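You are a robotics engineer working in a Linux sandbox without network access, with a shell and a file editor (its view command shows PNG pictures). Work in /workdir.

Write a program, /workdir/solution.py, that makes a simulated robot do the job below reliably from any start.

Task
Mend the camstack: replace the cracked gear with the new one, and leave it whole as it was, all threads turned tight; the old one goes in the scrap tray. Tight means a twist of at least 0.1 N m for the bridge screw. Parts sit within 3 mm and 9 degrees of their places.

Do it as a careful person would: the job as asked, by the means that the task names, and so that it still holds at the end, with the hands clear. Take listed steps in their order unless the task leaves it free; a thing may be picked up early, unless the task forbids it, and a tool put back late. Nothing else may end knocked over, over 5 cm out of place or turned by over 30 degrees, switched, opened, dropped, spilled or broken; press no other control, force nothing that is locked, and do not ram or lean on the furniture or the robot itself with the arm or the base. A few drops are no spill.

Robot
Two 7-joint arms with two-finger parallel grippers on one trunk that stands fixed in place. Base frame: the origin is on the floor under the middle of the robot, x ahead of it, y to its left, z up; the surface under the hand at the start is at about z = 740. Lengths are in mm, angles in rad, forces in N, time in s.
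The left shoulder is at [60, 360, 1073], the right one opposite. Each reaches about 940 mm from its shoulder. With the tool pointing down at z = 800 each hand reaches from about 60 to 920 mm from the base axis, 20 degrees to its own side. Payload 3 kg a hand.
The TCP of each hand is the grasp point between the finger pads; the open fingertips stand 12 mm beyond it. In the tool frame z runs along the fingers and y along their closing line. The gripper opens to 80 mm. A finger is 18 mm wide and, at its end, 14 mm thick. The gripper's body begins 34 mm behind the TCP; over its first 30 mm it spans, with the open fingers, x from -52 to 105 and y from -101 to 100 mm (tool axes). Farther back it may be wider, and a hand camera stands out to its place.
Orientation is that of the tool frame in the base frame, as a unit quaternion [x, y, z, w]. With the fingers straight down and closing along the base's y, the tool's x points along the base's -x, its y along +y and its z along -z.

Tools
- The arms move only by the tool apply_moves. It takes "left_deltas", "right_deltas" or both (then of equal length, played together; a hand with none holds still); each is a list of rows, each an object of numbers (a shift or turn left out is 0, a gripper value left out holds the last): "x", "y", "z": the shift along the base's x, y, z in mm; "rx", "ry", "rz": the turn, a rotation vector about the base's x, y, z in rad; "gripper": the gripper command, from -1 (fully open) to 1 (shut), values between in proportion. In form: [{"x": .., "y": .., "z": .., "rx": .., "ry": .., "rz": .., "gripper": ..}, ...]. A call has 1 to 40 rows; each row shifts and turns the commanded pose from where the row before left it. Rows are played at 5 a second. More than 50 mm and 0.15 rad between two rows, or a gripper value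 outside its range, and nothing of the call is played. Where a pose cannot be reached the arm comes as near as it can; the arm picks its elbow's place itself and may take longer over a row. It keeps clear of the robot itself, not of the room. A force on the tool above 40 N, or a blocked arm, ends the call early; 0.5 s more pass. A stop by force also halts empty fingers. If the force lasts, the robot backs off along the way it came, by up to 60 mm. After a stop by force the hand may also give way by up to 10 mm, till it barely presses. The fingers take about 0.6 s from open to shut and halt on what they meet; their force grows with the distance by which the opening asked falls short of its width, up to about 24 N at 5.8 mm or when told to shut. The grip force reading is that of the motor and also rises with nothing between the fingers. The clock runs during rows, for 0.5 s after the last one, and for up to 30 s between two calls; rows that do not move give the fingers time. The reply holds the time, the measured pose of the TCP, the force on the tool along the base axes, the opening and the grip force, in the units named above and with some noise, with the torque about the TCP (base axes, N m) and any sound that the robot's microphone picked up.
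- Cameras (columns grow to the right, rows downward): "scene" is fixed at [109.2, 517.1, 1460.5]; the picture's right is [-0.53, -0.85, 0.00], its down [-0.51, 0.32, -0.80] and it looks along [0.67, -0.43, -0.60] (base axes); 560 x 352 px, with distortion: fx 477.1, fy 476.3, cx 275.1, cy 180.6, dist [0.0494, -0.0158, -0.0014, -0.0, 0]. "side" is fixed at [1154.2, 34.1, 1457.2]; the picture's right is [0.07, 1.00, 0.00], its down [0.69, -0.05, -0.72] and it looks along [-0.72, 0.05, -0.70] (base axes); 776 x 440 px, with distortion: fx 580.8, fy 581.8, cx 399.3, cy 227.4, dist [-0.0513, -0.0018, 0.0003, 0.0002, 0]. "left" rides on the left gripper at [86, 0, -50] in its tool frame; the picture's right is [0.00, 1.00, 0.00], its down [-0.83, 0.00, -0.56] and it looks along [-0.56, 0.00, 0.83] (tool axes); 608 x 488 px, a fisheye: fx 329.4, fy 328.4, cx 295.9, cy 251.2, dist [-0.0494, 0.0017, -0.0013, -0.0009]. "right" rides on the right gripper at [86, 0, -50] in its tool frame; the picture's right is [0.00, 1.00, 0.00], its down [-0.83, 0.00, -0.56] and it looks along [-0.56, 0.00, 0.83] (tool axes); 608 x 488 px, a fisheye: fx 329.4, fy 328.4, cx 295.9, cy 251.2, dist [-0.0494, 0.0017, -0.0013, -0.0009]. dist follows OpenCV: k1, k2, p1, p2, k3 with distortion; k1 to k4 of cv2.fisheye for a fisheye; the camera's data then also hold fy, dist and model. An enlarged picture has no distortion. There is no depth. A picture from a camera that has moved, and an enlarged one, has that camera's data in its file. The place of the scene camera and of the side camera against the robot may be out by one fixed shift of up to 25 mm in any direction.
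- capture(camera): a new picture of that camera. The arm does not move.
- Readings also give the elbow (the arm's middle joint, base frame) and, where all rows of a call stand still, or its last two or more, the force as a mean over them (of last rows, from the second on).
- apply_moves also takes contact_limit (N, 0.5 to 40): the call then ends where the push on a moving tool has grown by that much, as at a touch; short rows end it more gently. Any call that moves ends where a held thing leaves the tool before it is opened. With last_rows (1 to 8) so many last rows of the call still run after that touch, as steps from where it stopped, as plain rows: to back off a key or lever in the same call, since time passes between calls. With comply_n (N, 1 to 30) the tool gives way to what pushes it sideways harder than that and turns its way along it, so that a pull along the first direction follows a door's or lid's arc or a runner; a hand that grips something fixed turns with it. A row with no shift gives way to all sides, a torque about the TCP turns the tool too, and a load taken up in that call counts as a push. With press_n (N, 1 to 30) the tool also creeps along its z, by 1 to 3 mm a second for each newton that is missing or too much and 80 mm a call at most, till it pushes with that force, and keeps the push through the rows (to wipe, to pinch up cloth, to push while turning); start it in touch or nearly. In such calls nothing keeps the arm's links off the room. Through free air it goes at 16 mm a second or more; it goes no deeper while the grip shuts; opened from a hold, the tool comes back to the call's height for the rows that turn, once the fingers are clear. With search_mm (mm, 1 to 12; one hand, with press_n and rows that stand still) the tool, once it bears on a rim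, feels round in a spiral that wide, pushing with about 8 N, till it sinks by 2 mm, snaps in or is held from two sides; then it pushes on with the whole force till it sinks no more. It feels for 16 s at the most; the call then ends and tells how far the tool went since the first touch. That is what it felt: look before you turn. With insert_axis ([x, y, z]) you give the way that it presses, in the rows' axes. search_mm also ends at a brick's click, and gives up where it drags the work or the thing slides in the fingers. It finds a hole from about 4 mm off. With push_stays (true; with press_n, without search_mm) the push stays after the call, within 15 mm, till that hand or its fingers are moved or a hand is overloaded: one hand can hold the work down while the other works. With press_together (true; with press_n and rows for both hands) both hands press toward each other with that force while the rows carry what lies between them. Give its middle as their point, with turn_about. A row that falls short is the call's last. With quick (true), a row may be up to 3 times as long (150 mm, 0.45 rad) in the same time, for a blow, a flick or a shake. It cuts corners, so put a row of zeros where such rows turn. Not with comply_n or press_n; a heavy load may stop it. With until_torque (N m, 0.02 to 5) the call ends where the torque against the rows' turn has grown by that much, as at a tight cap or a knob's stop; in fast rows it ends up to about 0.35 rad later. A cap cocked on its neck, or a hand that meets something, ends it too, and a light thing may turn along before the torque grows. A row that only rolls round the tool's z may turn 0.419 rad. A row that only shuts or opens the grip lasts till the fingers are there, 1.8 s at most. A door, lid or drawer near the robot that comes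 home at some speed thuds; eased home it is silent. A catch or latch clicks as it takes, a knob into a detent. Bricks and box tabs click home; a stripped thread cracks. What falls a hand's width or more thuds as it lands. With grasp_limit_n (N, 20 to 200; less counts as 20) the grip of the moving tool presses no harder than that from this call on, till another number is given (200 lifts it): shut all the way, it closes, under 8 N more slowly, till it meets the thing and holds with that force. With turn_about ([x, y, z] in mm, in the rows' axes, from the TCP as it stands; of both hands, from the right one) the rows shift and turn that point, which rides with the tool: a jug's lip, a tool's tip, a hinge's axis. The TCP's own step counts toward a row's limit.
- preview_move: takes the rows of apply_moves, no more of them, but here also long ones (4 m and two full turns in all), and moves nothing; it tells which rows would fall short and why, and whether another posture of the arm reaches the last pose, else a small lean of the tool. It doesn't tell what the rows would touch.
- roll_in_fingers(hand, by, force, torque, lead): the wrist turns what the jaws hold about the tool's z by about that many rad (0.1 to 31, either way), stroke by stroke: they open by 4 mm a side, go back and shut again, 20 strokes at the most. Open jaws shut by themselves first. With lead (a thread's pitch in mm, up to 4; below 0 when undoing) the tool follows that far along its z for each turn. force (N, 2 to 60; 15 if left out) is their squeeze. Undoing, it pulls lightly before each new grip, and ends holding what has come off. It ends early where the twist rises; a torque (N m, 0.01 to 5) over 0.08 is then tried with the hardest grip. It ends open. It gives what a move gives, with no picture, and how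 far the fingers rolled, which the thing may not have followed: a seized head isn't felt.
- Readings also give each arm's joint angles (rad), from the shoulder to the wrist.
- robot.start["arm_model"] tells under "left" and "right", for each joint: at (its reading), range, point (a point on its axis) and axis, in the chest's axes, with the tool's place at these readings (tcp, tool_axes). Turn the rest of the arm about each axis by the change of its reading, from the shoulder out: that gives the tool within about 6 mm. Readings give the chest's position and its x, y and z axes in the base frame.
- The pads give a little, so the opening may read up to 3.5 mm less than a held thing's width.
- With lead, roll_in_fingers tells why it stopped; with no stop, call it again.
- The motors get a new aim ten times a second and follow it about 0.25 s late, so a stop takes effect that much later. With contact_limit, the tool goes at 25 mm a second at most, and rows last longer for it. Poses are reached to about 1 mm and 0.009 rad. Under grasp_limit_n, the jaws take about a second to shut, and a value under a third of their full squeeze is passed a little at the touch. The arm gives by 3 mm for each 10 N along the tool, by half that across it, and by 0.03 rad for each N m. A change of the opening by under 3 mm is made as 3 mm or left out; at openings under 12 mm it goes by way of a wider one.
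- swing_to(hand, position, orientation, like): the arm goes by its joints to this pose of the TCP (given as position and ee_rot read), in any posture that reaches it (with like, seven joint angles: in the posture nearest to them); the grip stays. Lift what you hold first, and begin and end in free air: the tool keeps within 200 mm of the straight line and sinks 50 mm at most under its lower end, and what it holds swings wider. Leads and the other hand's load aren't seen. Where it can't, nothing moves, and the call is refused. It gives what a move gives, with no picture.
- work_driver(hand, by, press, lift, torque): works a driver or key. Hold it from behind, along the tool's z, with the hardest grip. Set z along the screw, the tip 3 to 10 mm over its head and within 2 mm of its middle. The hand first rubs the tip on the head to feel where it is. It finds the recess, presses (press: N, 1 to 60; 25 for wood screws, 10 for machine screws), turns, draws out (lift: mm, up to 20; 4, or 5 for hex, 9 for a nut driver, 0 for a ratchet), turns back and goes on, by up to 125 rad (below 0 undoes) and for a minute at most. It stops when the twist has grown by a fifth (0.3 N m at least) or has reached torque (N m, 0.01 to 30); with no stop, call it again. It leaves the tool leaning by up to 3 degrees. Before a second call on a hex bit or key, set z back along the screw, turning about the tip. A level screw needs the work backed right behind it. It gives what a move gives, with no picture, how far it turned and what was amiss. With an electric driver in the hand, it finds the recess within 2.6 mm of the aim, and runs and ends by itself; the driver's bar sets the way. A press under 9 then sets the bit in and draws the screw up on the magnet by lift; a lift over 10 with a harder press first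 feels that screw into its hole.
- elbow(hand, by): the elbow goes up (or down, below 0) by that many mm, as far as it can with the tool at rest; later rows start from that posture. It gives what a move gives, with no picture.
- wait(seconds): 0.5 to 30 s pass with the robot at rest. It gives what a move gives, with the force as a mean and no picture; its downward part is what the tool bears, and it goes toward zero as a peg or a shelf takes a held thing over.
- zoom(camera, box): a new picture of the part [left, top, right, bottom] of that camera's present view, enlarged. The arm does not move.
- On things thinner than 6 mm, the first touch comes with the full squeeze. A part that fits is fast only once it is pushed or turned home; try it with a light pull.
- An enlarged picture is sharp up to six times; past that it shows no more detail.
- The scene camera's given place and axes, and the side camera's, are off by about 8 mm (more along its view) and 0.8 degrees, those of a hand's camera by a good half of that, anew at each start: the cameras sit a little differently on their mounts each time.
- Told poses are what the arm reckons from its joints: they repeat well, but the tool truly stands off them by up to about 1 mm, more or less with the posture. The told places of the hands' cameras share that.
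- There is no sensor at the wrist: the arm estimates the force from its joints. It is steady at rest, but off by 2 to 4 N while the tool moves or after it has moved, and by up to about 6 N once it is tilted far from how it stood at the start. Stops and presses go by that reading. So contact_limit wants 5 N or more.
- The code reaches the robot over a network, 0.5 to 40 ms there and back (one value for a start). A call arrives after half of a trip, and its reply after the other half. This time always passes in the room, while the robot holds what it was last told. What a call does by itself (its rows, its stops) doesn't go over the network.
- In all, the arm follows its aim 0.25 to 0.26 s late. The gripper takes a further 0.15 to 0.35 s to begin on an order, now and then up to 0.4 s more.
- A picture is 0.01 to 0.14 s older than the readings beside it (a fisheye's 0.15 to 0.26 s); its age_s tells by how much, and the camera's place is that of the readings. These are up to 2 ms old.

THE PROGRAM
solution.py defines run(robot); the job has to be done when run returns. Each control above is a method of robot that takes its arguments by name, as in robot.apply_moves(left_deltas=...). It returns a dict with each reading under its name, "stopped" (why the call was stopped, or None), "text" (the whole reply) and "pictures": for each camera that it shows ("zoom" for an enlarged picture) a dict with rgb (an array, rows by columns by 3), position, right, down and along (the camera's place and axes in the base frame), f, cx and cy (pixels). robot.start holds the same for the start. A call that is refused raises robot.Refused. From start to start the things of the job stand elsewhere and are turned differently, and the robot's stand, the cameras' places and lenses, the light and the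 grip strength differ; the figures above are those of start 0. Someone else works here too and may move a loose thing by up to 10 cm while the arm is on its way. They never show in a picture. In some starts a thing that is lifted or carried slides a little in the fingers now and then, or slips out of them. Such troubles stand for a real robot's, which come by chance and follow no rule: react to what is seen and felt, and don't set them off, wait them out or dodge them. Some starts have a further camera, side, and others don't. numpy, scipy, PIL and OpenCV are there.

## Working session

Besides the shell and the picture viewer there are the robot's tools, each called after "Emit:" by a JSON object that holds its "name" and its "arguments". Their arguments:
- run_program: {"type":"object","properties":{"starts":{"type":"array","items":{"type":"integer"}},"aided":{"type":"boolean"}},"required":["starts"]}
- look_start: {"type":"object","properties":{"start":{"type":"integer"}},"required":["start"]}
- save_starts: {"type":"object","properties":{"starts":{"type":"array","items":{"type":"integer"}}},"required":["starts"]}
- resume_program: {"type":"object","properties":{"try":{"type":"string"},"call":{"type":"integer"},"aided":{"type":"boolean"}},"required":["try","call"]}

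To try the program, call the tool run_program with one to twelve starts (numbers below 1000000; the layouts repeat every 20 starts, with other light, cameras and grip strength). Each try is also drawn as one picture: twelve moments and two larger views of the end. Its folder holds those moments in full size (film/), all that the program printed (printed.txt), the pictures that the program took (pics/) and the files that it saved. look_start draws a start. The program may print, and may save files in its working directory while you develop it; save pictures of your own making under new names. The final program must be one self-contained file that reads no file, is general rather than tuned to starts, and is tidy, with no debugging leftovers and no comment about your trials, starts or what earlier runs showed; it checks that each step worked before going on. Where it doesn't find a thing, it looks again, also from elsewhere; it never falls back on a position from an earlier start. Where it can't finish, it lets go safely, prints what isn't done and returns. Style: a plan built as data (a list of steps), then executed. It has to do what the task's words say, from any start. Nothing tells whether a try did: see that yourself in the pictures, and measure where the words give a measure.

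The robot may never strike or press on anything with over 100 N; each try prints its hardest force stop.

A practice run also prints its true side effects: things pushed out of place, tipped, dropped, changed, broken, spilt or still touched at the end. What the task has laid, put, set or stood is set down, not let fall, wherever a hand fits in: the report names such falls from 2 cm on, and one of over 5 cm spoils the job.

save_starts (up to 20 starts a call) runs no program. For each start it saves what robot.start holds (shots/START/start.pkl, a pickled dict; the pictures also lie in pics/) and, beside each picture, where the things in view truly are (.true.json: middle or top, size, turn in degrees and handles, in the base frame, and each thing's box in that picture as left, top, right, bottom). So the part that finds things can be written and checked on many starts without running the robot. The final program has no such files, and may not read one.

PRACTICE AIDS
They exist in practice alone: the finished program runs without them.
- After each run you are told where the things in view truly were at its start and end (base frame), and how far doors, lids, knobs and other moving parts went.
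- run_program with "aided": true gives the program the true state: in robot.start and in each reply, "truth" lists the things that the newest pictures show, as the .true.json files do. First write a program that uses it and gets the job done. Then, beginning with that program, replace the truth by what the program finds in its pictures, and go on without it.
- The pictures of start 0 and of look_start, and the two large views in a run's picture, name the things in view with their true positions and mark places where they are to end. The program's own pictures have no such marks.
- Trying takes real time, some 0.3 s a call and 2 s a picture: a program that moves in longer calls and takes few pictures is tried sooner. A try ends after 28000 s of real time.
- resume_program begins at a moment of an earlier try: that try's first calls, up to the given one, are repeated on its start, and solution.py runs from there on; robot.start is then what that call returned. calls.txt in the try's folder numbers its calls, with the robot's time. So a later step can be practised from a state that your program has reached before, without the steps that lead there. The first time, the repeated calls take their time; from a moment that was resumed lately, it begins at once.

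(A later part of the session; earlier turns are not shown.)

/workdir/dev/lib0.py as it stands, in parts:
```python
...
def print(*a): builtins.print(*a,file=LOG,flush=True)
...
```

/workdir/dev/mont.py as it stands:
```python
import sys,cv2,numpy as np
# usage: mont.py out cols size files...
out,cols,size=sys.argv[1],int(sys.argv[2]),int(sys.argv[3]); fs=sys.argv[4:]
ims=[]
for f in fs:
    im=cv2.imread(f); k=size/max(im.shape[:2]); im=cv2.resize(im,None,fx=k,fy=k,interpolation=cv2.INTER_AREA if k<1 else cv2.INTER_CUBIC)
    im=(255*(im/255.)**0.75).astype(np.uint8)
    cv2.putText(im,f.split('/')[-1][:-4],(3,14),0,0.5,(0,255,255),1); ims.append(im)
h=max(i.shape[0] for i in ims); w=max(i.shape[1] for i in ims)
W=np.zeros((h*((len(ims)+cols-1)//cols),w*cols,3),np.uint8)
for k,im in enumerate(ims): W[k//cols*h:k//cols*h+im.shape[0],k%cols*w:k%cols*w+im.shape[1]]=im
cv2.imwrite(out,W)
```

View /workdir/v/a.png

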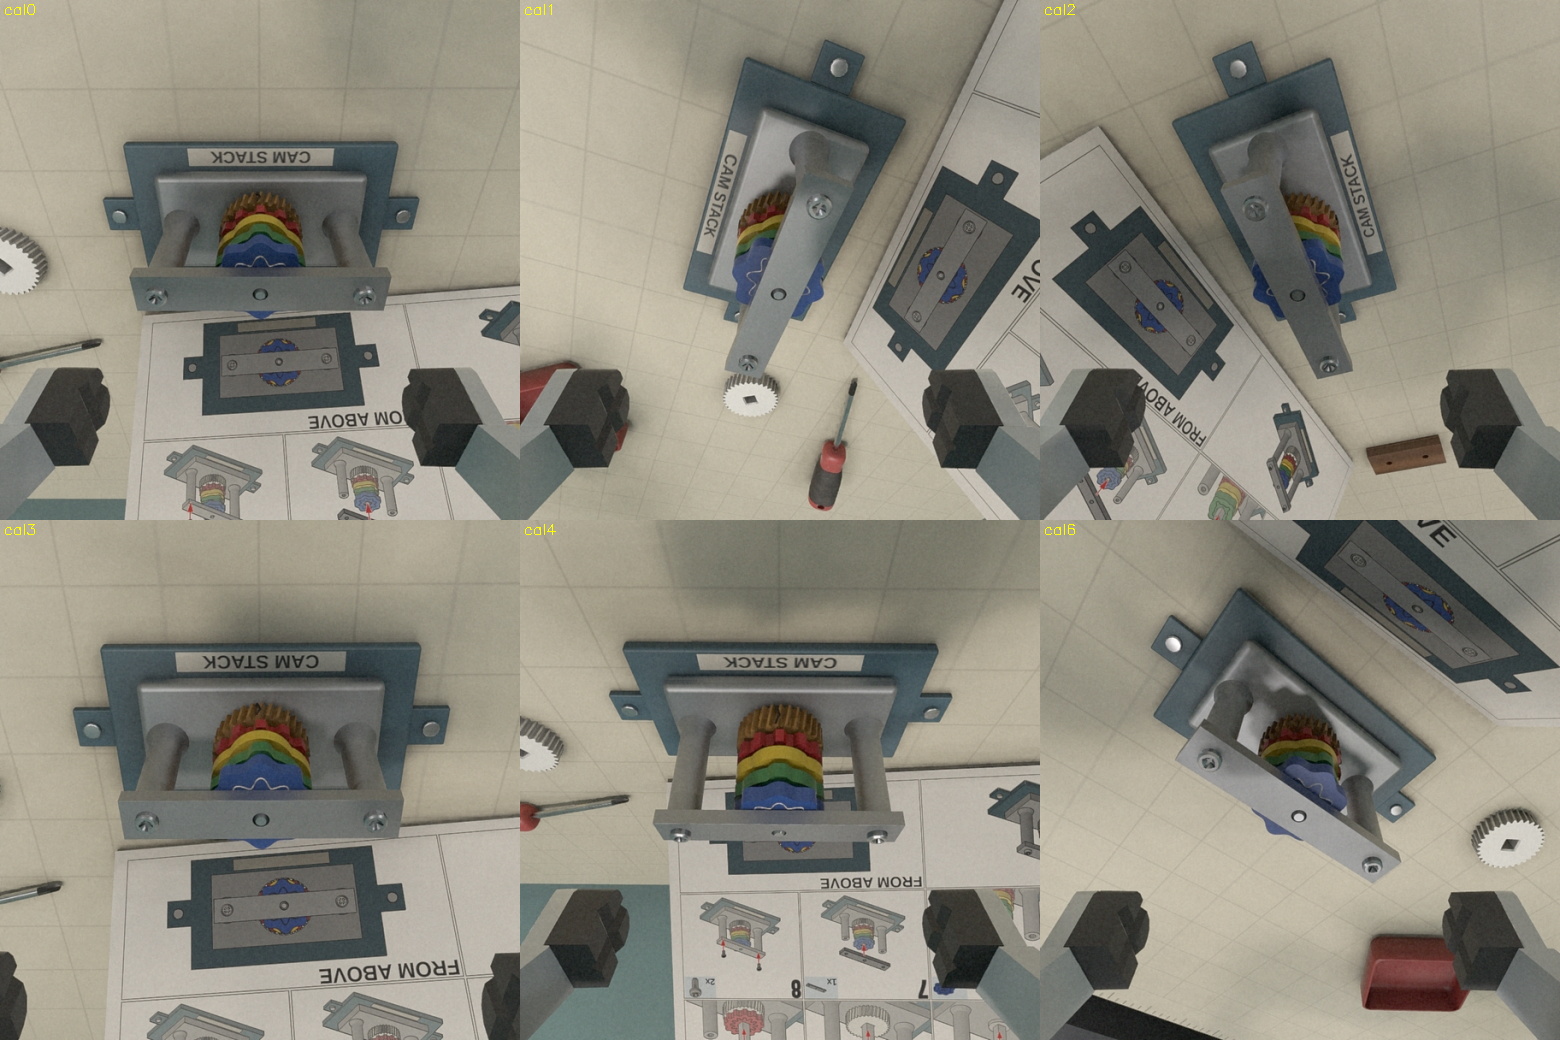

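```bash
cd /workdir; grep -n -i -A3 "roll_in" runs/017_start0/log.txt | cut -c1-260 | tail -60; echo; tail -30 runs/017_start0/solution.py
```

```text
87:roll_in_fingers t 714.5 left [680.6, 151.7, 851.8] [0.502, 0.865, 0.001, -0.002] F [-0.3, 0.4, 0.4] T [-0.08, -0.05, -0.06] w 0.0 gf 18.7 STOP the grip shut on nothing
88-   | fingers rolled: 4.189
89-   | strokes: 2
90-   | stopped: the grip shut on nothing
--
93:roll_in_fingers t 716.6 left [680.6, 151.7, 851.7] [0.502, 0.865, 0.001, -0.002] F [-0.3, 0.4, 0.3] T [-0.08, -0.05, -0.07] w 0.0 gf 19.0 STOP the jaws are shut, and hold nothing
94-   | fingers rolled: 0.0
95-   | strokes: 0
96-   | stopped: the jaws are shut, and hold nothing
--
99:roll_in_fingers t 718.6 left [680.6, 151.7, 851.8] [0.502, 0.865, 0.001, -0.002] F [-0.3, 0.3, 0.4] T [-0.07, -0.04, -0.06] w 0.0 gf 19.1 STOP the jaws are shut, and hold nothing
100-   | fingers rolled: 0.0
101-   | strokes: 0
102-   | stopped: the jaws are shut, and hold nothing
--
119:roll_in_fingers t 793.5 left [679.8, 48.2, 846.6] [0.48, 0.878, 0.002, -0.004] F [0.4, -0.7, 0.5] T [0.07, -0.16, -0.04] w 17.1 gf 0.0  
120-   | fingers rolled: 9.39
121-   | strokes: 8
122-   T bridge screw [680.0, 152.0, 831.0] -92.0 0
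--
124:roll_in_fingers t 853.4 left [680.3, 47.8, 845.4] [0.833, -0.553, -0.002, -0.002] F [-0.1, -1.1, 0.0] T [0.06, -0.04, 0.1] w 17.4 gf 0.1  
125-   | fingers rolled: 15.882
126-   | strokes: 6
127-   T bridge screw [680.0, 152.0, 831.0] -92.0 0
--
129:roll_in_fingers t 888.9 left [680.1, 48.2, 845.0] [0.616, 0.787, 0.001, -0.004] F [0.1, -1.1, 1.6] T [-0.07, -0.1, -0.03] w 17.4 gf 0.0 STOP the twist at the wrist rose to the torque asked for
130-   | fingers rolled: 3.299
131-   | strokes: 4
132-   | stopped: the twist at the wrist rose to the torque asked for

        return s.go(h,cp-q.apply([86,0,-50]),q)
    def truth(s,name=None):
        for t in s.r.get('truth',[]):
            if name is None or name in t['name']: print('   T',t['name'],t.get('centre'),t.get('yaw'),t.get('tilt'))
def run(robot):
    b=B(robot); h='left'
    b.go('right',[300,-500,1050])
    b.go(h,[620,-50,880],ori(-90,0),grip=70); q=ori(34-90)
    b.go(h,[717,-88,850],q); b.go(h,[717,-88,800],q); b.zoom(h,[717,-88,754],40,'n0'); b.go(h,[717,-88,759.5],q); b.grip(h,0); b.go(h,[717,-88,880],q)
    b.go(h,[680,100,880],ori(-90)); b.go(h,[680,100,856],ori(-90)); b.zoom(h,b.pos(h)-[0,0,8],40,'n1'); b.truth('new')
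    b.go(h,[680,100,798.5],step=3,contact_limit=6); b.zoom(h,b.pos(h)-[0,0,8],40,'n2'); b.truth('new')
    b.grip(h,64); b.go(h,[680,100,860]); b.zoom(h,[680,100,778],40,'n3'); b.truth('new')
    for name,top,spot,off,dy in (('red',789,(450,199),7,(0,0),0),('yellow',800,(450,290),3,(1.5,0),0),('green',811,(560,199),3,(0,0),6),('blue',822,(560,290),3,(1,-1.5),-4)) if 0 else ():
        pass
    for name,top,spot,off,e,dy in (('red',789,(450,199),6,(0,0),0),('yellow',800,(450,290),3,(1.5,0),0),('green',811,(560,199),3,(0,0),6),('blue',822,(560,290),3,(1,-1.5),-4)):
        b.go(h,[*spot,860],ori(-90),grip=64); b.go(h,[*spot,751+off],ori(-90)); b.grip(h,0); b.go(h,[*spot,860])
        P=np.array([680+e[0],100+e[1],0]); q=ori(-90+dy)
        b.go(h,P+[0,0,860],q); b.go(h,P+[0,0,831+11+off+3],q)
        b.go(h,P+[0,0,max(top+off,798.5)],q,step=3,contact_limit=6); b.zoom(h,b.pos(h)-[0,0,8],40,name); b.truth(name)
        b.grip(h,64); b.go(h,[680,100,860]); b.cap(h); b.truth(name)
    b.go(h,[561,420,860],ori(-90),grip=40); b.go(h,[561,420,753.3],ori(-90)); b.grip(h,0); b.go(h,[561,420,860]); b.go(h,[680,100,860],ori(-90)); b.go(h,[680,100,848],ori(-90))
    b.go(h,[680,100,833],step=2,contact_limit=6); b.truth('bearing'); b.grip(h,40); b.go(h,[680,100,880]); b.cap(h); b.truth('bearing')
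    for y,X in ((152,649),(48,690)):
        b.go(h,[X,419,880],ori(0),grip=20); b.go(h,[X,419,790]); b.go(h,[X,419,767.5]); b.grip(h,0); b.go(h,[X,419,880],step=20)
        b.go(h,[680,y,880],ori(0)); b.go(h,[680,y,861],ori(0)); b.zoom(h,b.pos(h)-[0,0,18],20,'s%d'%y); b.truth('bridge s')
        b.go(h,[680,y,843],step=1.5,contact_limit=5); b.truth('bridge s')
        for i in range(3):
            b.call('roll_in_fingers',h,hand=h,by=31,force=15,lead=1.0,torque=0.05); b.cap(h); b.truth('bridge s')
            if b.r['stopped']: break
        b.go(h,b.pos(h)+[0,0,40])
```

```bash
cd /workdir; for d in 005_start0 006_start0 007_start0 008_start0 008_start3 008_start4 009_start6 010_start0; do echo == $d; ls runs/$d | tr '\n' ' ' | cut -c1-200; echo; done; sed -n '/^def run/,$p' runs/010_start0/solution.py; cat runs/010_start0/log.txt | cut -c1-220 | head -70
```

```text
== 005_start0
a0.pkl a0.png a1.pkl a1.png a2.pkl a2.png a3.pkl a3.png calls.txt film film.png pics printed.txt r0.pkl r0.png r1.pkl r1.png r2.pkl r2.png solution.py 

== 006_start0
a0.pkl a0.png a1.pkl a1.png a2.pkl a2.png calls.txt film film.png pics printed.txt solution.py 

== 007_start0
br0.pkl br0.png br1.pkl br1.png c_side.pkl c_side.png c_top.pkl c_top.png calls.txt film film.png h650.pkl h650.png h690.pkl h690.png hh650.pkl hh650.png hh690.pkl hh690.png pics post.pkl post.png pri

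== 008_start0
calls.txt film film.png pics printed.txt solution.py 

== 008_start3
calls.txt film film.png pics printed.txt solution.py 

== 008_start4
calls.txt film film.png pics printed.txt solution.py 

== 009_start6
calls.txt film film.png pics printed.txt solution.py 

== 010_start0
calls.txt film film.png pics printed.txt solution.py 

def run(robot):
    b=B(robot)
    h='left'
    T=[t for t in robot.start['truth'] if t['name']=='bridge screw']
    def yaws(tag):
        b.cap(h); print(tag,'YAW',[(t['centre'][1:],t['yaw']) for t in b.r['truth'] if 'bridge' in t['name']])
    show=b.show; b.show=lambda *a:None
    def turn(i,deg):
        x,y,_=T[i]['centre']
        b.go(h,[x,y,856],ori(-deg/2),grip=20); b.go(h,[x,y,844.2],ori(-deg/2)); b.grip(h,0)
        b.r=robot.apply_moves(left_deltas=[{'rz':np.radians(deg)/20}]*20)
        b.grip(h,20); yaws((i,deg)); b.go(h,[x,y,856])
    b.go(h,np.array(T[0]['centre'])+[0,0,70])
    for i,d in [(0,12),(1,12),(0,12),(1,12),(0,20),(1,20),(0,30),(1,30),(0,60),(1,60),(0,120),(1,120),(0,-150),(1,60),(0,-150),(1,60)]: turn(i,d)cat: runs/010_start0/log.txt: No such file or directory
```

```bash
cd /workdir; for d in 005_start0 006_start0 008_start0 008_start3 008_start4 009_start6 010_start0; do echo == $d; cut -c1-230 runs/$d/printed.txt | head -40; done | head -170; sed -n '/^def run/,$p' runs/008_start0/solution.py;  sed -n '/^def run/,$p' runs/009_start6/solution.py
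```

```text
== 005_start0
go t 2.6 right [520.5, -60.3, 949.9] [-0.408, 0.875, 0.11, 0.234] F [-0.6, 0.6, 1.6] T [0.01, 0.04, -0.15] w 80.0 gf 0.0  
go t 3.9 right [581.5, -18.0, 921.4] [-0.463, 0.804, 0.184, 0.324] F [-0.2, 0.0, -0.2] T [0.09, 0.07, -0.05] w 80.0 gf 0.0  
go t 6.0 left [679.4, 151.8, 899.0] [0.0, 1.0, -0.001, 0.0] F [-0.3, -0.9, 0.0] T [0.03, 0.02, -0.1] w 20.1 gf 0.1  
go t 7.2 left [680.4, 152.7, 850.5] [0.0, 1.0, -0.001, 0.001] F [0.5, -0.3, -0.2] T [0.1, -0.03, 0.08] w 20.1 gf 0.1  
go t 8.1 left [680.0, 151.6, 850.4] [0.0, 1.0, 0.001, -0.003] F [0.4, -0.5, -0.4] T [0.09, 0.07, 0.03] w 20.1 gf 0.0  
go t 10.6 left [680.2, 151.6, 843.4] [-0.001, 1.0, 0.002, 0.001] F [-1.1, 0.9, 1.7] T [-0.08, -0.06, 0.0] w 20.1 gf 0.1 STOP stopped in row 10 (left hand): the force on the tool changed by as much as was asked; the commanded pose 
   | stopped in row 10 (left hand): the force on the tool changed by as much as was asked; the commanded pose now lies on the row's line, as far along as the tool got
wait t 11.7 left [680.2, 151.6, 843.4] [-0.001, 1.0, 0.002, 0.001] F [-0.9, 0.8, 1.4] T [-0.07, -0.07, 0.01] w 20.1 gf 0.1  
go t 12.7 left [680.2, 151.5, 844.4] [-0.001, 1.0, 0.002, 0.001] F [-0.4, 0.4, -0.4] T [0.07, -0.08, -0.01] w 20.1 gf 0.0  
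roll_in_fingers t 49.4 left [680.0, 152.1, 845.2] [0.142, 0.99, -0.003, -0.001] F [0.7, -0.9, -0.3] T [-0.02, -0.1, -0.02] w 17.1 gf 0.1  
   | fingers rolled: -6.004
   | strokes: 4
   T bridge screw [680.0, 152.0, 827.0] -132.0 0
   T bridge screw [680.0, 48.0, 826.0] -90.0 0
   T screw block [670.0, 420.0, 745.0] 0.0 0
   T cross screwdriver [827.0, -139.0, 755.0] 104.0 0
roll_in_fingers t 85.9 left [679.4, 152.7, 846.2] [0.275, 0.961, -0.005, 0.001] F [-0.4, 0.2, -1.0] T [-0.15, -0.11, 0.03] w 17.1 gf 0.0  
   | fingers rolled: -6.004
   | strokes: 4
   T bridge screw [680.0, 152.0, 828.0] -146.0 0
   T bridge screw [680.0, 48.0, 826.0] -90.0 0
   T screw block [670.0, 420.0, 745.0] 0.0 0
   T cross screwdriver [827.0, -139.0, 755.0] 104.0 0
== 006_start0
go t 87.2 right [520.1, -100.1, 979.7] [-0.408, 0.875, 0.108, 0.236] F [-2.4, -0.1, 0.8] T [0.05, -0.03, -0.03] w 80.0 gf 0.0  
roll_in_fingers t 149.7 left [679.9, 152.0, 849.4] [0.811, -0.585, 0.005, 0.005] F [-0.1, -0.3, 0.8] T [0.11, -0.12, 0.01] w 16.4 gf 0.0  
   | fingers rolled: -15.01
   | strokes: 6
   T bridge screw [680.0, 152.0, 831.0] -6.0 0
   T bridge screw [680.0, 48.0, 826.0] -90.0 0
roll_in_fingers t 166.5 left [679.6, 152.4, 854.9] [0.811, -0.585, 0.006, 0.005] F [-1.3, -0.8, 0.7] T [0.11, -0.2, 0.01] w 9.3 gf 19.5 STOP it has come off its thread and is still held
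   | fingers rolled: -3.142
   | strokes: 2
   | stopped: it has come off its thread and is still held
   T bridge screw [679.0, 152.0, 836.0] 174.0 1
   T bridge screw [680.0, 48.0, 826.0] -90.0 0
go t 168.5 left [679.3, 153.0, 879.8] [0.811, -0.585, 0.006, 0.005] F [-0.8, -0.1, 0.2] T [-0.04, -0.17, -0.1] w 9.3 gf 20.0  
   T bridge screw [680.0, 153.0, 861.0] 174.0 1
   T bridge screw [680.0, 48.0, 826.0] -90.0 0
go t 172.5 left [679.5, 152.3, 905.5] [-0.005, 1.0, 0.0, -0.002] F [1.4, -1.5, -0.2] T [0.13, 0.03, 0.05] w 9.3 gf 20.1  
apply_moves t 173.2 left [679.6, 152.3, 905.6] [-0.005, 1.0, 0.0, -0.002] F [1.4, -1.4, -0.2] T [0.12, 0.03, 0.05] w 9.3 gf 20.3  
apply_moves t 173.9 left [679.6, 152.3, 905.6] [-0.005, 1.0, 0.0, -0.002] F [1.5, -1.4, -0.2] T [0.12, 0.04, 0.05] w 9.3 gf 20.4  
apply_moves t 174.7 left [679.6, 152.3, 905.6] [-0.005, 1.0, 0.0, -0.002] F [1.5, -1.4, -0.2] T [0.11, 0.03, 0.05] w 9.3 gf 20.1  
apply_moves t 175.4 left [679.6, 152.3, 905.6] [-0.005, 1.0, 0.0, -0.002] F [1.5, -1.4, -0.2] T [0.11, 0.04, 0.05] w 9.3 gf 20.4  
apply_moves t 176.1 left [679.6, 152.3, 905.6] [-0.005, 1.0, 0.0, -0.002] F [1.5, -1.4, -0.2] T [0.12, 0.03, 0.05] w 9.3 gf 20.0  
apply_moves t 176.8 left [680.1, 153.1, 905.7] [-0.005, 1.0, 0.0, -0.002] F [1.1, -1.1, 0.1] T [0.04, -0.08, 0.07] w 9.3 gf 20.0  
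apply_moves t 177.6 left [681.1, 152.4, 905.7] [0.0, 1.0, 0.0, -0.002] F [-0.5, -0.7, 0.3] T [0.04, -0.1, 0.0] w 9.3 gf 20.1  
apply_moves t 178.3 left [681.0, 152.5, 905.5] [-0.001, 1.0, 0.0, -0.002] F [-0.6, -0.6, 0.2] T [0.04, -0.12, 0.0] w 9.3 gf 20.7  
apply_moves t 179.0 left [682.0, 152.9, 905.8] [-0.001, 1.0, 0.0, -0.002] F [-0.6, -0.9, -0.2] T [0.07, -0.09, 0.01] w 9.3 gf 20.0  
apply_moves t 179.7 left [681.9, 152.5, 906.0] [-0.001, 1.0, 0.0, -0.002] F [0.1, -0.8, 0.4] T [0.1, -0.06, 0.02] w 9.3 gf 20.0  
apply_moves t 180.5 left [692.4, 152.9, 906.1] [-0.001, 1.0, 0.0, -0.002] F [0.0, -0.3, 0.1] T [0.09, 0.0, 0.08] w 9.3 gf 20.0  
apply_moves t 181.2 left [682.4, 152.9, 905.2] [0.0, 1.0, 0.0, -0.002] F [0.3, -1.3, 0.8] T [0.11, -0.1, 0.03] w 9.3 gf 20.0  
apply_moves t 181.9 left [692.1, 152.5, 906.2] [-0.001, 1.0, 0.0, -0.002] F [-0.1, -0.1, -0.2] T [-0.07, -0.11, 0.02] w 9.3 gf 20.5  
apply_moves t 182.7 left [682.0, 152.3, 905.7] [0.0, 1.0, 0.0, -0.002] F [1.7, 0.0, 0.5] T [0.03, 0.14, -0.14] w 9.3 gf 19.5  
apply_moves t 183.4 left [692.1, 152.8, 905.4] [-0.001, 1.0, 0.0, -0.002] F [0.9, -0.4, 1.3] T [0.05, 0.03, -0.03] w 9.3 gf 20.3  
apply_moves t 184.1 left [682.5, 152.7, 905.3] [0.0, 1.0, 0.0, -0.002] F [-0.7, -0.3, -1.0] T [0.01, -0.21, 0.0] w 9.3 gf 20.9  
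apply_moves t 185.2 left [682.7, 162.6, 905.7] [0.0, 1.0, 0.0, -0.002] F [0.6, -0.4, 1.0] T [0.06, -0.05, -0.02] w 9.3 gf 19.7  
apply_moves t 186.3 left [682.1, 153.1, 905.9] [-0.001, 1.0, 0.0, -0.002] F [0.6, -0.8, 0.1] T [0.04, 0.17, -0.05] w 9.3 gf 19.9  
apply_moves t 187.5 left [682.4, 162.7, 905.7] [-0.001, 1.0, 0.0, -0.002] F [0.3, -0.8, 1.6] T [0.02, -0.12, 0.01] w 9.3 gf 20.5  
apply_moves t 188.6 left [682.1, 152.8, 905.6] [-0.001, 1.0, 0.0, -0.002] F [1.2, -0.2, 0.4] T [-0.06, -0.05, 0.08] w 9.3 gf 20.2  
apply_moves t 189.7 left [682.4, 162.8, 905.9] [0.0, 1.0, 0.0, -0.002] F [0.4, 0.1, 1.3] T [-0.09, -0.06, -0.04] w 9.3 gf 19.9  
apply_moves t 190.9 left [682.2, 152.4, 905.8] [-0.001, 1.0, 0.0, -0.002] F [0.6, 0.1, 0.8] T [0.04, 0.09, -0.03] w 9.3 gf 20.5  
== 008_start0
z 843.2
shut t 8.8 left [680.2, 152.3, 844.4] [0.258, 0.966, 0.0, 0.0] F [-0.4, 0.6, -0.3] T [0.02, -0.12, 0.11] w 9.3 gf 23.8  
turn t 10.8 left [680.3, 152.4, 844.4] [0.086, 0.996, -0.001, 0.0] F [-0.9, 0.5, 1.2] T [-0.05, -0.2, -0.14] w 9.0 gf 24.1  
turn t 12.7 left [680.3, 152.5, 844.5] [-0.085, 0.996, -0.001, 0.0] F [0.1, -0.1, -0.9] T [0.09, 0.03, 0.03] w 9.0 gf 23.8  
turn t 14.6 left [680.2, 152.6, 844.5] [-0.262, 0.965, -0.001, 0.001] F [0.4, -1.0, -0.1] T [0.16, -0.03, 0.02] w 9.0 gf 24.0  
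   YAW [(152.0, -38.0), (48.0, -90.0)]
shut t 20.4 left [680.9, 151.6, 843.5] [0.26, 0.966, 0.003, 0.001] F [1.2, 3.2, 1.5] T [-0.19, -0.13, 0.01] w 9.6 gf 24.2  
turn t 22.3 left [680.9, 152.0, 843.3] [0.09, 0.996, 0.002, 0.001] F [2.1, 2.3, 1.0] T [0.21, -0.06, 0.03] w 9.6 gf 24.0  
turn t 24.3 left [680.8, 152.3, 843.3] [-0.085, 0.996, 0.002, 0.002] F [1.3, 3.2, 1.5] T [0.22, -0.19, -0.01] w 9.6 gf 24.6  
turn t 26.2 left [680.7, 152.5, 843.4] [-0.255, 0.967, 0.003, 0.002] F [1.7, 5.0, 1.4] T [0.12, -0.17, -0.05] w 9.6 gf 23.6  
   YAW [(152.0, 20.0), (48.0, -90.0)]
z 843.1
shut t 38.2 left [680.5, 47.9, 844.2] [0.26, 0.965, 0.001, -0.002] F [0.8, 1.8, 0.6] T [-0.03, -0.12, -0.04] w 9.3 gf 24.1  
turn t 40.2 left [680.6, 48.1, 844.2] [0.09, 0.996, 0.001, -0.001] F [1.8, 2.4, 1.7] T [0.01, -0.02, -0.22] w 9.3 gf 23.8  
turn t 42.1 left [680.0, 48.2, 844.2] [-0.085, 0.996, 0.001, -0.001] F [0.3, 0.8, 0.3] T [0.0, -0.11, -0.05] w 9.6 gf 24.3  
turn t 44.0 left [680.0, 48.4, 844.2] [-0.259, 0.966, -0.001, 0.001] F [1.5, 0.7, 0.2] T [0.05, 0.23, -0.03] w 9.0 gf 24.2  
   YAW [(152.0, 20.0), (48.0, -82.0)]
shut t 49.4 left [680.2, 47.9, 844.0] [0.261, 0.965, 0.003, 0.001] F [1.6, 1.7, 1.0] T [-0.08, 0.08, -0.12] w 9.3 gf 23.6  
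turn t 51.4 left [680.1, 48.1, 844.2] [0.09, 0.996, 0.0, -0.001] F [0.0, 0.3, -0.1] T [-0.01, -0.07, -0.03] w 9.0 gf 24.0  
turn t 53.3 left [680.1, 48.3, 844.1] [-0.087, 0.996, 0.0, -0.001] F [-0.2, -0.8, -0.9] T [0.07, -0.22, -0.12] w 9.6 gf 23.7  
turn t 55.2 left [679.8, 48.1, 844.1] [-0.258, 0.966, 0.002, -0.001] F [-1.3, 1.4, 1.3] T [-0.02, -0.13, 0.01] w 9.0 gf 24.2  
   YAW [(152.0, 20.0), (48.0, -80.0)]
== 008_start3
z 843.5
shut t 8.2 left [680.8, 102.0, 844.7] [0.258, 0.966, -0.003, -0.001] F [-0.1, -2.2, 0.1] T [-0.04, 0.01, 0.02] w 9.2 gf 29.6  
turn t 10.1 left [680.7, 102.2, 844.7] [0.088, 0.996, -0.001, 0.0] F [-1.1, -0.4, 0.1] T [-0.12, -0.14, 0.01] w 9.0 gf 29.3  
turn t 12.0 left [680.7, 102.5, 844.7] [-0.09, 0.996, 0.0, 0.0] F [1.2, 1.2, -0.1] T [-0.18, 0.01, 0.07] w 9.0 gf 28.9  
turn t 13.9 left [680.6, 102.7, 844.7] [-0.261, 0.965, -0.003, 0.003] F [-0.3, 2.0, 1.0] T [-0.09, -0.22, -0.09] w 9.0 gf 29.4  
   YAW [(102.0, -36.0), (-2.0, -90.0)]
shut t 19.5 left [680.2, 102.0, 844.3] [0.261, 0.965, 0.003, 0.0] F [-0.3, 0.1, 0.9] T [-0.21, 0.13, -0.02] w 9.2 gf 29.2  
turn t 21.4 left [680.2, 102.1, 844.4] [0.089, 0.996, 0.002, -0.001] F [0.0, -0.7, 1.7] T [-0.25, -0.06, -0.08] w 9.2 gf 28.4  
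turn t 23.3 left [680.3, 102.2, 844.5] [-0.084, 0.997, 0.001, -0.002] F [-0.2, -0.7, 1.0] T [-0.01, -0.04, 0.01] w 9.2 gf 29.4  
turn t 25.2 left [680.4, 102.6, 844.5] [-0.259, 0.966, 0.0, -0.002] F [-0.8, -1.2, -1.0] T [-0.15, -0.06, 0.03] w 9.2 gf 29.1  
   YAW [(102.0, 24.0), (-2.0, -90.0)]
z 843.3
shut t 35.5 left [680.2, -1.7, 844.2] [0.255, 0.967, -0.002, 0.0] F [-0.9, 0.0, 0.0] T [-0.06, -0.01, 0.13] w 9.2 gf 28.9  
turn t 37.4 left [680.2, -1.7, 844.2] [0.085, 0.996, 0.002, 0.002] F [0.3, 2.0, 1.0] T [-0.01, -0.2, 0.08] w 9.0 gf 29.0  
turn t 39.3 left [679.8, -1.7, 844.2] [-0.09, 0.996, 0.002, -0.001] F [-2.9, 2.0, 1.3] T [-0.14, 0.0, -0.19] w 9.5 gf 28.6  
turn t 41.2 left [679.6, -1.9, 844.2] [-0.262, 0.965, 0.001, 0.003] F [0.2, 0.2, -0.9] T [-0.01, 0.15, 0.05] w 9.0 gf 28.9  
   YAW [(102.0, 24.0), (-2.0, -81.0)]
shut t 46.8 left [680.1, -1.8, 844.2] [0.261, 0.965, 0.001, -0.002] F [0.9, 2.4, 0.8] T [-0.49, -0.03, 0.04] w 9.2 gf 29.0  
turn t 48.7 left [680.3, -1.8, 844.2] [0.091, 0.996, 0.0, -0.001] F [0.5, 2.7, 0.8] T [-0.04, -0.19, -0.23] w 9.0 gf 28.5  
turn t 50.6 left [679.9, -1.8, 844.3] [-0.085, 0.996, 0.001, -0.003] F [-1.3, 1.9, 1.3] T [-0.18, 0.12, -0.16] w 9.5 gf 28.9  
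turn t 52.5 left [679.8, -1.9, 844.3] [-0.257, 0.966, -0.001, -0.002] F [-1.2, -0.7, 0.3] T [0.02, -0.01, -0.07] w 9.0 gf 29.1  
   YAW [(102.0, 24.0), (-2.0, -79.0)]
== 008_start4
z 843.4
shut t 7.8 left [680.4, 152.1, 844.5] [0.259, 0.966, 0.001, 0.004] F [0.9, 1.3, 1.1] T [0.11, -0.04, 0.01] w 9.3 gf 28.7  
turn t 9.7 left [680.6, 152.2, 844.5] [0.085, 0.996, 0.001, 0.004] F [0.4, -0.8, 1.7] T [0.25, -0.11, -0.1] w 9.0 gf 28.8  
turn t 11.6 left [680.5, 152.5, 844.4] [-0.088, 0.996, -0.002, 0.001] F [1.5, -0.1, 0.5] T [0.17, 0.01, -0.05] w 9.0 gf 29.0  
turn t 13.5 left [680.4, 152.6, 844.5] [-0.26, 0.966, -0.001, 0.001] F [0.4, -0.9, 0.7] T [0.34, -0.05, 0.28] w 9.0 gf 29.0  
   YAW [(152.0, -37.0), (48.0, -90.0)]
shut t 19.1 left [680.8, 152.1, 844.3] [0.257, 0.966, 0.0, 0.003] F [2.0, 2.3, 0.9] T [0.15, -0.13, 0.23] w 9.3 gf 29.0  
turn t 21.0 left [680.9, 152.3, 844.4] [0.086, 0.996, 0.002, 0.001] F [2.1, 2.1, 1.3] T [0.26, 0.02, 0.18] w 9.1 gf 29.1  
turn t 22.9 left [680.9, 152.5, 844.5] [-0.09, 0.996, 0.003, 0.002] F [2.7, 2.6, 2.8] T [0.31, 0.05, 0.13] w 9.1 gf 29.0  
turn t 24.8 left [680.7, 152.7, 844.6] [-0.26, 0.966, 0.003, 0.002] F [0.3, 3.5, 0.4] T [0.13, -0.22, 0.17] w 9.1 gf 28.9  
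   YAW [(152.0, 22.0), (48.0, -90.0)]
z 843.4
shut t 35.7 left [680.3, 48.3, 844.3] [0.26, 0.965, -0.001, 0.002] F [0.2, 3.0, 1.3] T [-0.09, -0.03, 0.07] w 9.3 gf 29.3  
turn t 37.6 left [680.2, 48.5, 844.5] [0.091, 0.996, -0.001, 0.004] F [0.3, -0.3, 1.7] T [0.08, -0.09, 0.22] w 9.1 gf 28.8  
turn t 39.5 left [680.2, 48.5, 844.5] [-0.086, 0.996, 0.0, 0.004] F [1.2, -1.9, 0.1] T [0.23, 0.12, 0.11] w 9.6 gf 28.8  
turn t 41.4 left [680.2, 48.5, 844.5] [-0.258, 0.966, 0.001, 0.004] F [-0.1, 2.4, 1.3] T [0.09, -0.17, 0.05] w 9.0 gf 28.6  
   YAW [(152.0, 22.0), (48.0, -81.0)]
shut t 47.0 left [680.4, 48.4, 844.2] [0.26, 0.966, 0.002, 0.001] F [0.4, -1.3, 0.1] T [0.58, -0.03, 0.13] w 9.3 gf 29.0  
turn t 48.9 left [680.2, 48.5, 844.5] [0.09, 0.996, 0.002, 0.001] F [0.2, -1.0, -0.1] T [0.04, -0.11, 0.01] w 9.0 gf 29.1  
turn t 50.8 left [680.2, 48.5, 844.5] [-0.086, 0.996, 0.002, 0.001] F [0.6, -2.0, 0.0] T [0.34, -0.03, -0.05] w 9.6 gf 28.6  
turn t 52.7 left [680.3, 48.3, 844.3] [-0.26, 0.966, 0.002, 0.0] F [0.4, -2.1, -0.6] T [0.45, -0.09, 0.0] w 9.0 gf 29.1  
   YAW [(152.0, 22.0), (48.0, -80.0)]
== 009_start6
z 843.4
   YAW [(52.0, -90.0), (-52.0, -36.0)]
   YAW [(52.0, -90.0), (-52.0, 24.0)]
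z 843.3
   YAW [(52.0, -83.0), (-52.0, 24.0)]
   YAW [(52.0, -81.0), (-52.0, 24.0)]
== 010_start0
(0, 12) YAW [([100.0, 827.0], -90.0), ([152.0, 826.0], -82.0), ([48.0, 826.0], -90.0)]
(1, 12) YAW [([100.0, 827.0], -90.0), ([152.0, 826.0], -82.0), ([48.0, 826.0], -83.0)]
(0, 12) YAW [([100.0, 827.0], -90.0), ([152.0, 826.0], -81.0), ([48.0, 826.0], -83.0)]
(1, 12) YAW [([100.0, 827.0], -90.0), ([152.0, 826.0], -81.0), ([48.0, 826.0], -81.0)]
(0, 20) YAW [([100.0, 827.0], -90.0), ([152.0, 827.0], -61.0), ([48.0, 826.0], -81.0)]
(1, 20) YAW [([100.0, 827.0], -90.0), ([152.0, 827.0], -61.0), ([48.0, 827.0], -62.0)]
(0, 30) YAW [([100.0, 827.0], -90.0), ([152.0, 827.0], -31.0), ([48.0, 827.0], -62.0)]
(1, 30) YAW [([100.0, 827.0], -90.0), ([152.0, 827.0], -31.0), ([48.0, 827.0], -33.0)]
(0, 60) YAW [([100.0, 827.0], -90.0), ([152.0, 827.0], 29.0), ([48.0, 827.0], -33.0)]
(1, 60) YAW [([100.0, 827.0], -90.0), ([152.0, 827.0], 29.0), ([48.0, 827.0], 27.0)]
(0, 120) YAW [([100.0, 827.0], -90.0), ([152.0, 827.0], 149.0), ([48.0, 827.0], 27.0)]
(1, 120) YAW [([100.0, 827.0], -90.0), ([152.0, 827.0], 149.0), ([48.0, 827.0], 147.0)]
(0, -150) YAW [([100.0, 827.0], -90.0), ([152.0, 827.0], -1.0), ([48.0, 827.0], 147.0)]
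(1, 60) YAW [([100.0, 827.0], -90.0), ([152.0, 827.0], -1.0), ([48.0, 827.0], -152.0)]
(0, -150) YAW [([100.0, 827.0], -90.0), ([152.0, 827.0], -74.0), ([48.0, 827.0], -152.0)]
(1, 60) YAW [([100.0, 827.0], -90.0), ([152.0, 827.0], -74.0), ([48.0, 827.0], -91.0)]
def run(robot):
    b=B(robot)
    h='left'
    T=[t for t in robot.start['truth'] if t['name']=='bridge screw']
    def yaws():
        b.cap(h); print('   YAW',[(t['centre'][1],t['yaw']) for t in b.r['truth'] if t['name']=='bridge screw'])
    show=b.show; b.show=lambda *a:None
    for t in T:
        x,y,_=t['centre']
        b.go(h,[x,y,900],ori(-30),grip=20); b.go(h,[x,y,850],ori(-30)); b.go(h,[x,y,840],step=1,contact_limit=5)
        z=b.pos(h)[2]; print('z',z)
        for k in range(2):
            b.go(h,[x,y,z+0.8],ori(-30)); b.grip(h,0); show(h,'shut')
            for j in range(3):
                b.r=robot.apply_moves(left_deltas=[{'rz':0.05}]*7); show(h,'turn')
            b.grip(h,20); yaws()
        b.go(h,[x,y,870])
def run(robot):
    b=B(robot)
    h='left'
    T=[t for t in robot.start['truth'] if t['name']=='bridge screw']
    def yaws():
        b.cap(h); print('   YAW',[(t['centre'][1],t['yaw']) for t in b.r['truth'] if t['name']=='bridge screw'])
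    show=b.show; b.show=lambda *a:None
    for t in T[::-1]:
        x,y,_=t['centre']
        b.go(h,[x,y,900],ori(-30),grip=20); b.go(h,[x,y,850],ori(-30)); b.go(h,[x,y,840],step=1,contact_limit=5)
        z=b.pos(h)[2]; print('z',z)
        for k in range(2):
            b.go(h,[x,y,z+0.8],ori(-30)); b.grip(h,0)
            for j in range(3):
                b.r=robot.apply_moves(left_deltas=[{'rz':0.05}]*7)
            b.grip(h,20); yaws()
        b.go(h,[x,y,870])
```

```bash
cd /workdir; sed -n '/^def run/,$p' runs/013_start4/solution.py; sed -n '/^def run/,$p' runs/011_start4/solution.py; cut -c1-200 runs/013_start4/log.txt | head -30; python dev/mont.py v/a.png 3 520 runs/013_start4/w152_8.png runs/013_start4/w152_3.png runs/013_start4/w152_2.png runs/011_start4/s5.png runs/011_start4/d0.png runs/011_start4/d3.png
```

```text
def run(robot):
    b=B(robot); h='left'
    b.go('right',[420,-150,960],ori(45,80)); b.go('right',[450,-250,1000],ori(30,40))
    def wd(y,by,**k):
        b.go(h,[680,y,1030],ori(-60)); b.go(h,[680,y,1010.5],ori(-60)); b.zoom(h,[680,y,837],15,'w%d_%d'%(y,abs(by)))
        b.call('work_driver',h,hand=h,by=by,press=10,lift=4,**k); b.cap(h); b.truth('bridge s'); b.truth('driver')
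        b.go(h,b.pos(h)+[0,0,25])
    wd(152,-3,torque=1.0); wd(48,-3,torque=1.0); wd(152,8,torque=0.3); wd(48,8,torque=0.3); wd(152,2,torque=0.5)
def run(robot):
    b=B(robot)
    T={t['name']:t for t in robot.start['truth']}
    d=T['cross screwdriver']; psi=d['yaw']; u=np.array([np.cos(np.radians(psi)),np.sin(np.radians(psi)),0]); c=np.array(d['centre'],float); c[2]=755.5
    g=c+(-102+74)*u
    b.go('left',[480,250,1080])
    b.go('right',g+[-40,0,150],ori(psi-180,0)); b.zoom('right',c,110,'d0')
    b.go('right',g+[0,0,60],ori(psi-180,0,0),grip=55)
    b.go('right',g,ori(psi-180,0,0)); b.grip('right',0); b.cap('right','d1')
    b.go('right',g+[0,0,150],step=20); b.truth('driver')
    H=np.array([520,-20,930.])
    b.go('right',[520,-150,950],ori(45,0))
    b.go('right',H,ori(45,90)); b.cap('right','d2'); b.truth('driver')
    b.go('left',H+[0,0,130],ori(-135),grip=55); b.zoom('left',H,110,'d3')
    b.go('left',H+[0,0,130],ori(-45),grip=55); b.zoom('left',H,110,'d4')
    b.go('left',H+[0,0,130],ori(-135),grip=55)
    b.go('left',H+[0,0,60],ori(-135)); b.go('left',H+[0,0,36],step=2,contact_limit=5); b.cap('left','d5'); b.cap('scene','s5')
    b.grip('left',0); b.grip('right',60); b.go('right',H-[60,60,0]); b.go('right',[450,-250,1000],ori(0,30))
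    b.zoom('left',b.pos('left')-[0,0,90],100,'d6'); b.zoom('left',b.pos('left')-[0,0,170],20,'d7'); b.cap('left'); b.truth('driver')
    b.go('left',[560,100,1040],ori(0)); b.cap('left'); b.truth('driver')
go t 47.3 right [420.2, -150.2, 959.7] [-0.295, 0.706, 0.247, 0.595] F [-0.4, 4.0, 0.3] T [0.26, 0.07, -0.32] w 59.8 gf 0.0  
go t 49.4 right [450.1, -249.9, 999.8] [-0.242, 0.908, 0.088, 0.33] F [-1.2, 2.8, 1.5] T [-0.18, -0.05, -0.14] w 59.8 gf 0.0  
go t 51.9 left [679.9, 152.2, 1030.1] [0.5, 0.866, -0.002, 0.001] F [-1.2, -1.5, 1.2] T [0.15, -0.4, 0.23] w 33.6 gf 29.0  
go t 52.8 left [679.6, 152.0, 1010.8] [0.504, 0.864, 0.003, 0.001] F [0.5, -0.9, -1.9] T [0.1, -0.17, 0.08] w 33.6 gf 29.3  
work_driver t 115.5 left [668.1, 159.2, 1001.0] [0.662, 0.749, -0.007, 0.029] F [0.0, -1.2, -0.1] T [0.08, -0.13, 0.29] w 33.4 gf 28.9 STOP the bit has found no recess
   | turned: 0.0
   | stopped: the bit has found no recess
   T bridge screw [680.0, 152.0, 826.0] -90.0 0
   T bridge screw [680.0, 48.0, 826.0] -90.0 0
   T cross screwdriver [670.0, 155.0, 933.0] -61.0 87
go t 116.4 left [668.1, 158.9, 1025.7] [0.662, 0.749, -0.009, 0.029] F [0.4, -1.9, -1.6] T [0.39, -0.06, -0.08] w 33.4 gf 28.7  
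go t 117.9 left [680.0, 48.3, 1030.1] [0.502, 0.865, 0.001, 0.001] F [0.3, -0.1, -0.6] T [0.12, 0.04, 0.07] w 33.4 gf 28.6  
go t 118.8 left [679.5, 47.3, 1010.4] [0.498, 0.867, 0.001, 0.001] F [-0.7, -1.0, 0.9] T [0.25, -0.22, 0.22] w 33.4 gf 28.9  
work_driver t 181.6 left [676.2, 54.4, 1001.1] [0.863, 0.504, -0.02, 0.015] F [-0.6, -0.1, 0.9] T [0.06, 0.02, 0.23] w 33.4 gf 29.0 STOP the bit has found no recess
   | turned: 0.0
   | stopped: the bit has found no recess
   T bridge screw [680.0, 152.0, 826.0] -90.0 0
   T bridge screw [680.0, 48.0, 826.0] -90.0 0
   T cross screwdriver [674.0, 51.0, 933.0] -121.0 87
go t 182.5 left [676.3, 54.5, 1025.7] [0.863, 0.505, -0.021, 0.015] F [-0.1, -2.1, 1.1] T [0.19, -0.13, 0.2] w 33.4 gf 28.9  
go t 185.2 left [679.4, 151.1, 1030.3] [0.5, 0.866, 0.002, 0.0] F [0.7, -0.3, -1.2] T [0.33, -0.01, 0.08] w 33.3 gf 28.8  
go t 186.1 left [681.0, 152.6, 1010.2] [0.499, 0.867, -0.003, 0.0] F [1.6, -1.3, 0.3] T [0.18, -0.12, 0.14] w 33.3 gf 29.1  
work_driver t 249.0 left [672.2, 158.3, 1001.2] [0.823, 0.567, -0.018, 0.017] F [2.4, -0.5, 0.0] T [0.21, 0.19, 0.14] w 33.3 gf 29.6 STOP the bit has found no recess
   | turned: 0.0
   | stopped: the bit has found no recess
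   T bridge screw [680.0, 152.0, 826.0] -90.0 0
   T bridge screw [680.0, 48.0, 826.0] -90.0 0
   T cross screwdriver [671.0, 154.0, 934.0] -109.0 87
go t 249.9 left [672.2, 158.6, 1025.7] [0.823, 0.567, -0.019, 0.017] F [2.2, -0.8, -1.5] T [0.28, 0.03, 0.03] w 33.3 gf 29.3  
go t 252.2 left [681.1, 48.1, 1030.0] [0.502, 0.865, 0.001, 0.0] F [1.6, 0.2, -0.1] T [0.09, 0.14, 0.13] w 33.3 gf 29.4  
```

View /workdir/v/a.png

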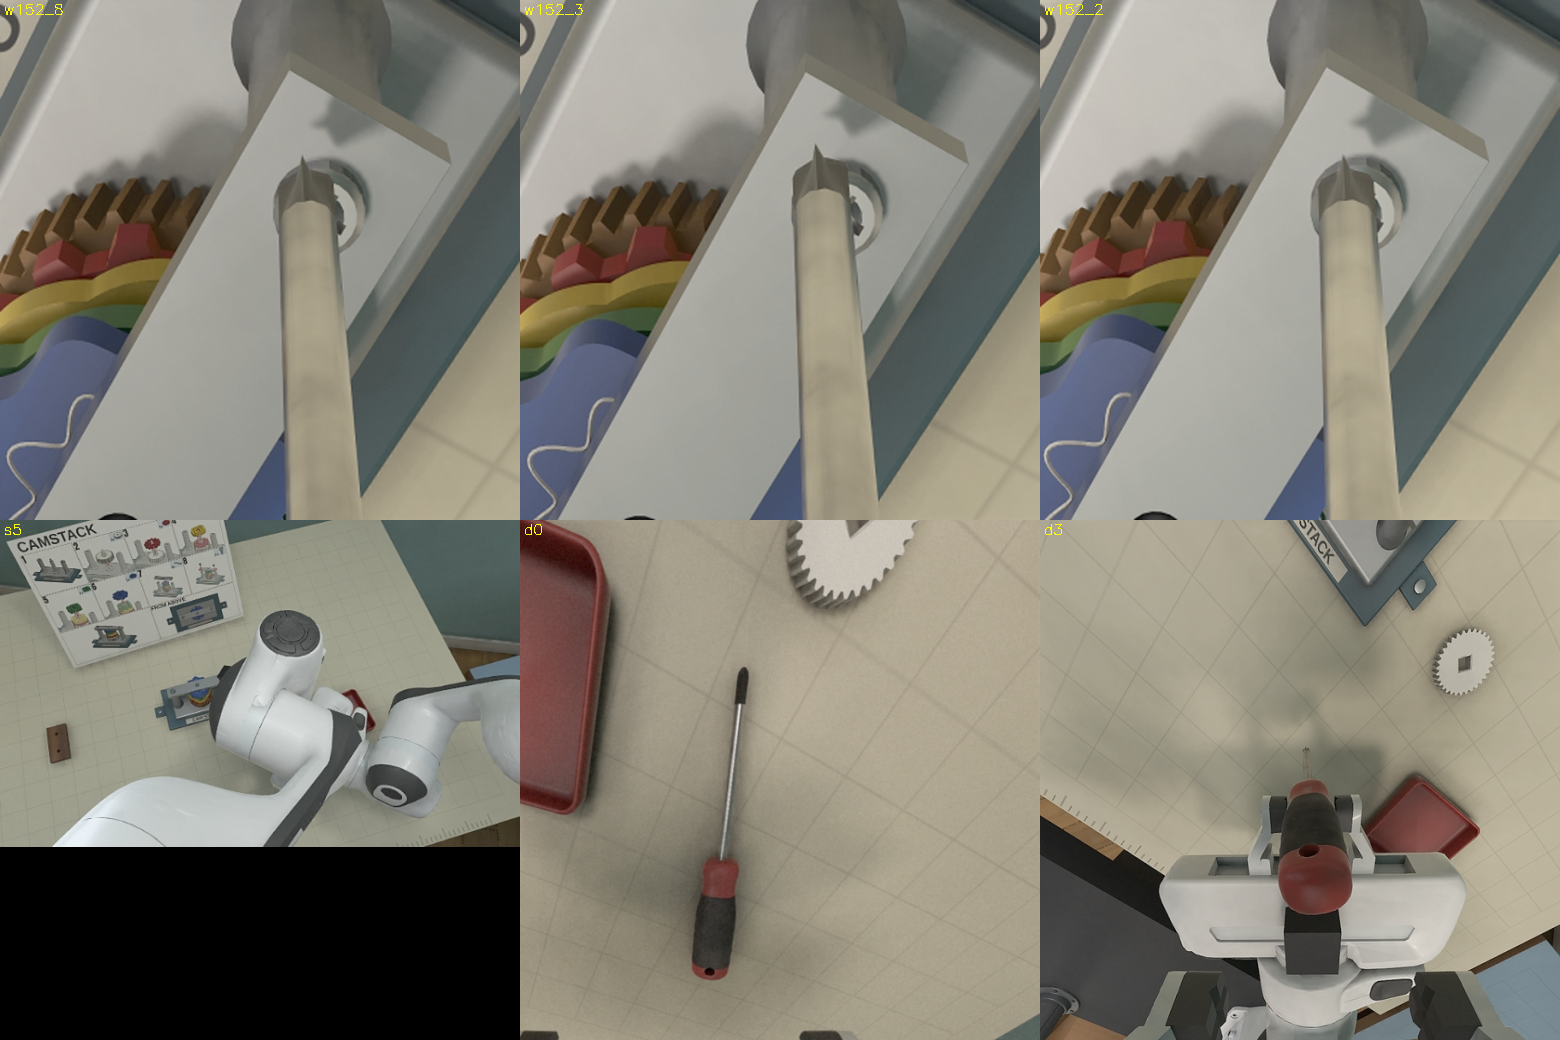

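```bash
cd /workdir; cat > /tmp/t.py <<'E'
import pickle,numpy as np
from scipy.spatial.transform import Rotation as R
pic,r=pickle.load(open('runs/013_start4/w152_3.pkl','rb'))
k=pic['rgb'].shape[0]/520; print(pic['rgb'].shape,{a:b for a,b in pic.items() if a!='rgb'})
def bp(u,v,z):
    d=np.array(pic['along'])+(u*k-pic['cx'])/pic['f']*np.array(pic['right'])+(v*k-pic['cy'])/pic['f']*np.array(pic['down'])
    p=np.array(pic['position']); return p+d*(z-p[2])/d[2]
P=np.array(r['left_position']); q=R.from_quat(r['left_ee_rot'])
tip=bp(816-520,146,P[2]-169.4); sc=bp(842-520,213,835)
print(P,tip,sc,'tip-sc',tip-sc)
T=np.array([680,152,835])+tip-sc
print('tool frame',q.inv().apply(T-P), 'raw',q.inv().apply(tip-P))
E
python /tmp/t.py
```

```text
(608, 608, 3) {'position': array([ 637. ,  226.4, 1061.7]), 'right': array([0.8707, 0.492 , 0.0032]), 'down': array([ 0.4059, -0.722 ,  0.5604]), 'along': array([ 0.278 , -0.4865, -0.8282]), 'f': 2268.1, 'cx': 313.9, 'cy': 840.4, 'age_s': 0.206}
[ 679.6  152.  1010.8] [674.8044689  167.34977076 841.4       ] [682.65532227 160.15595535 835.        ] tip-sc [-7.85085337  7.19381541  6.4       ]
tool frame [  9.71006815  -3.99308065 169.39125148] raw [ 15.50249847   2.33273301 169.43790449]
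```

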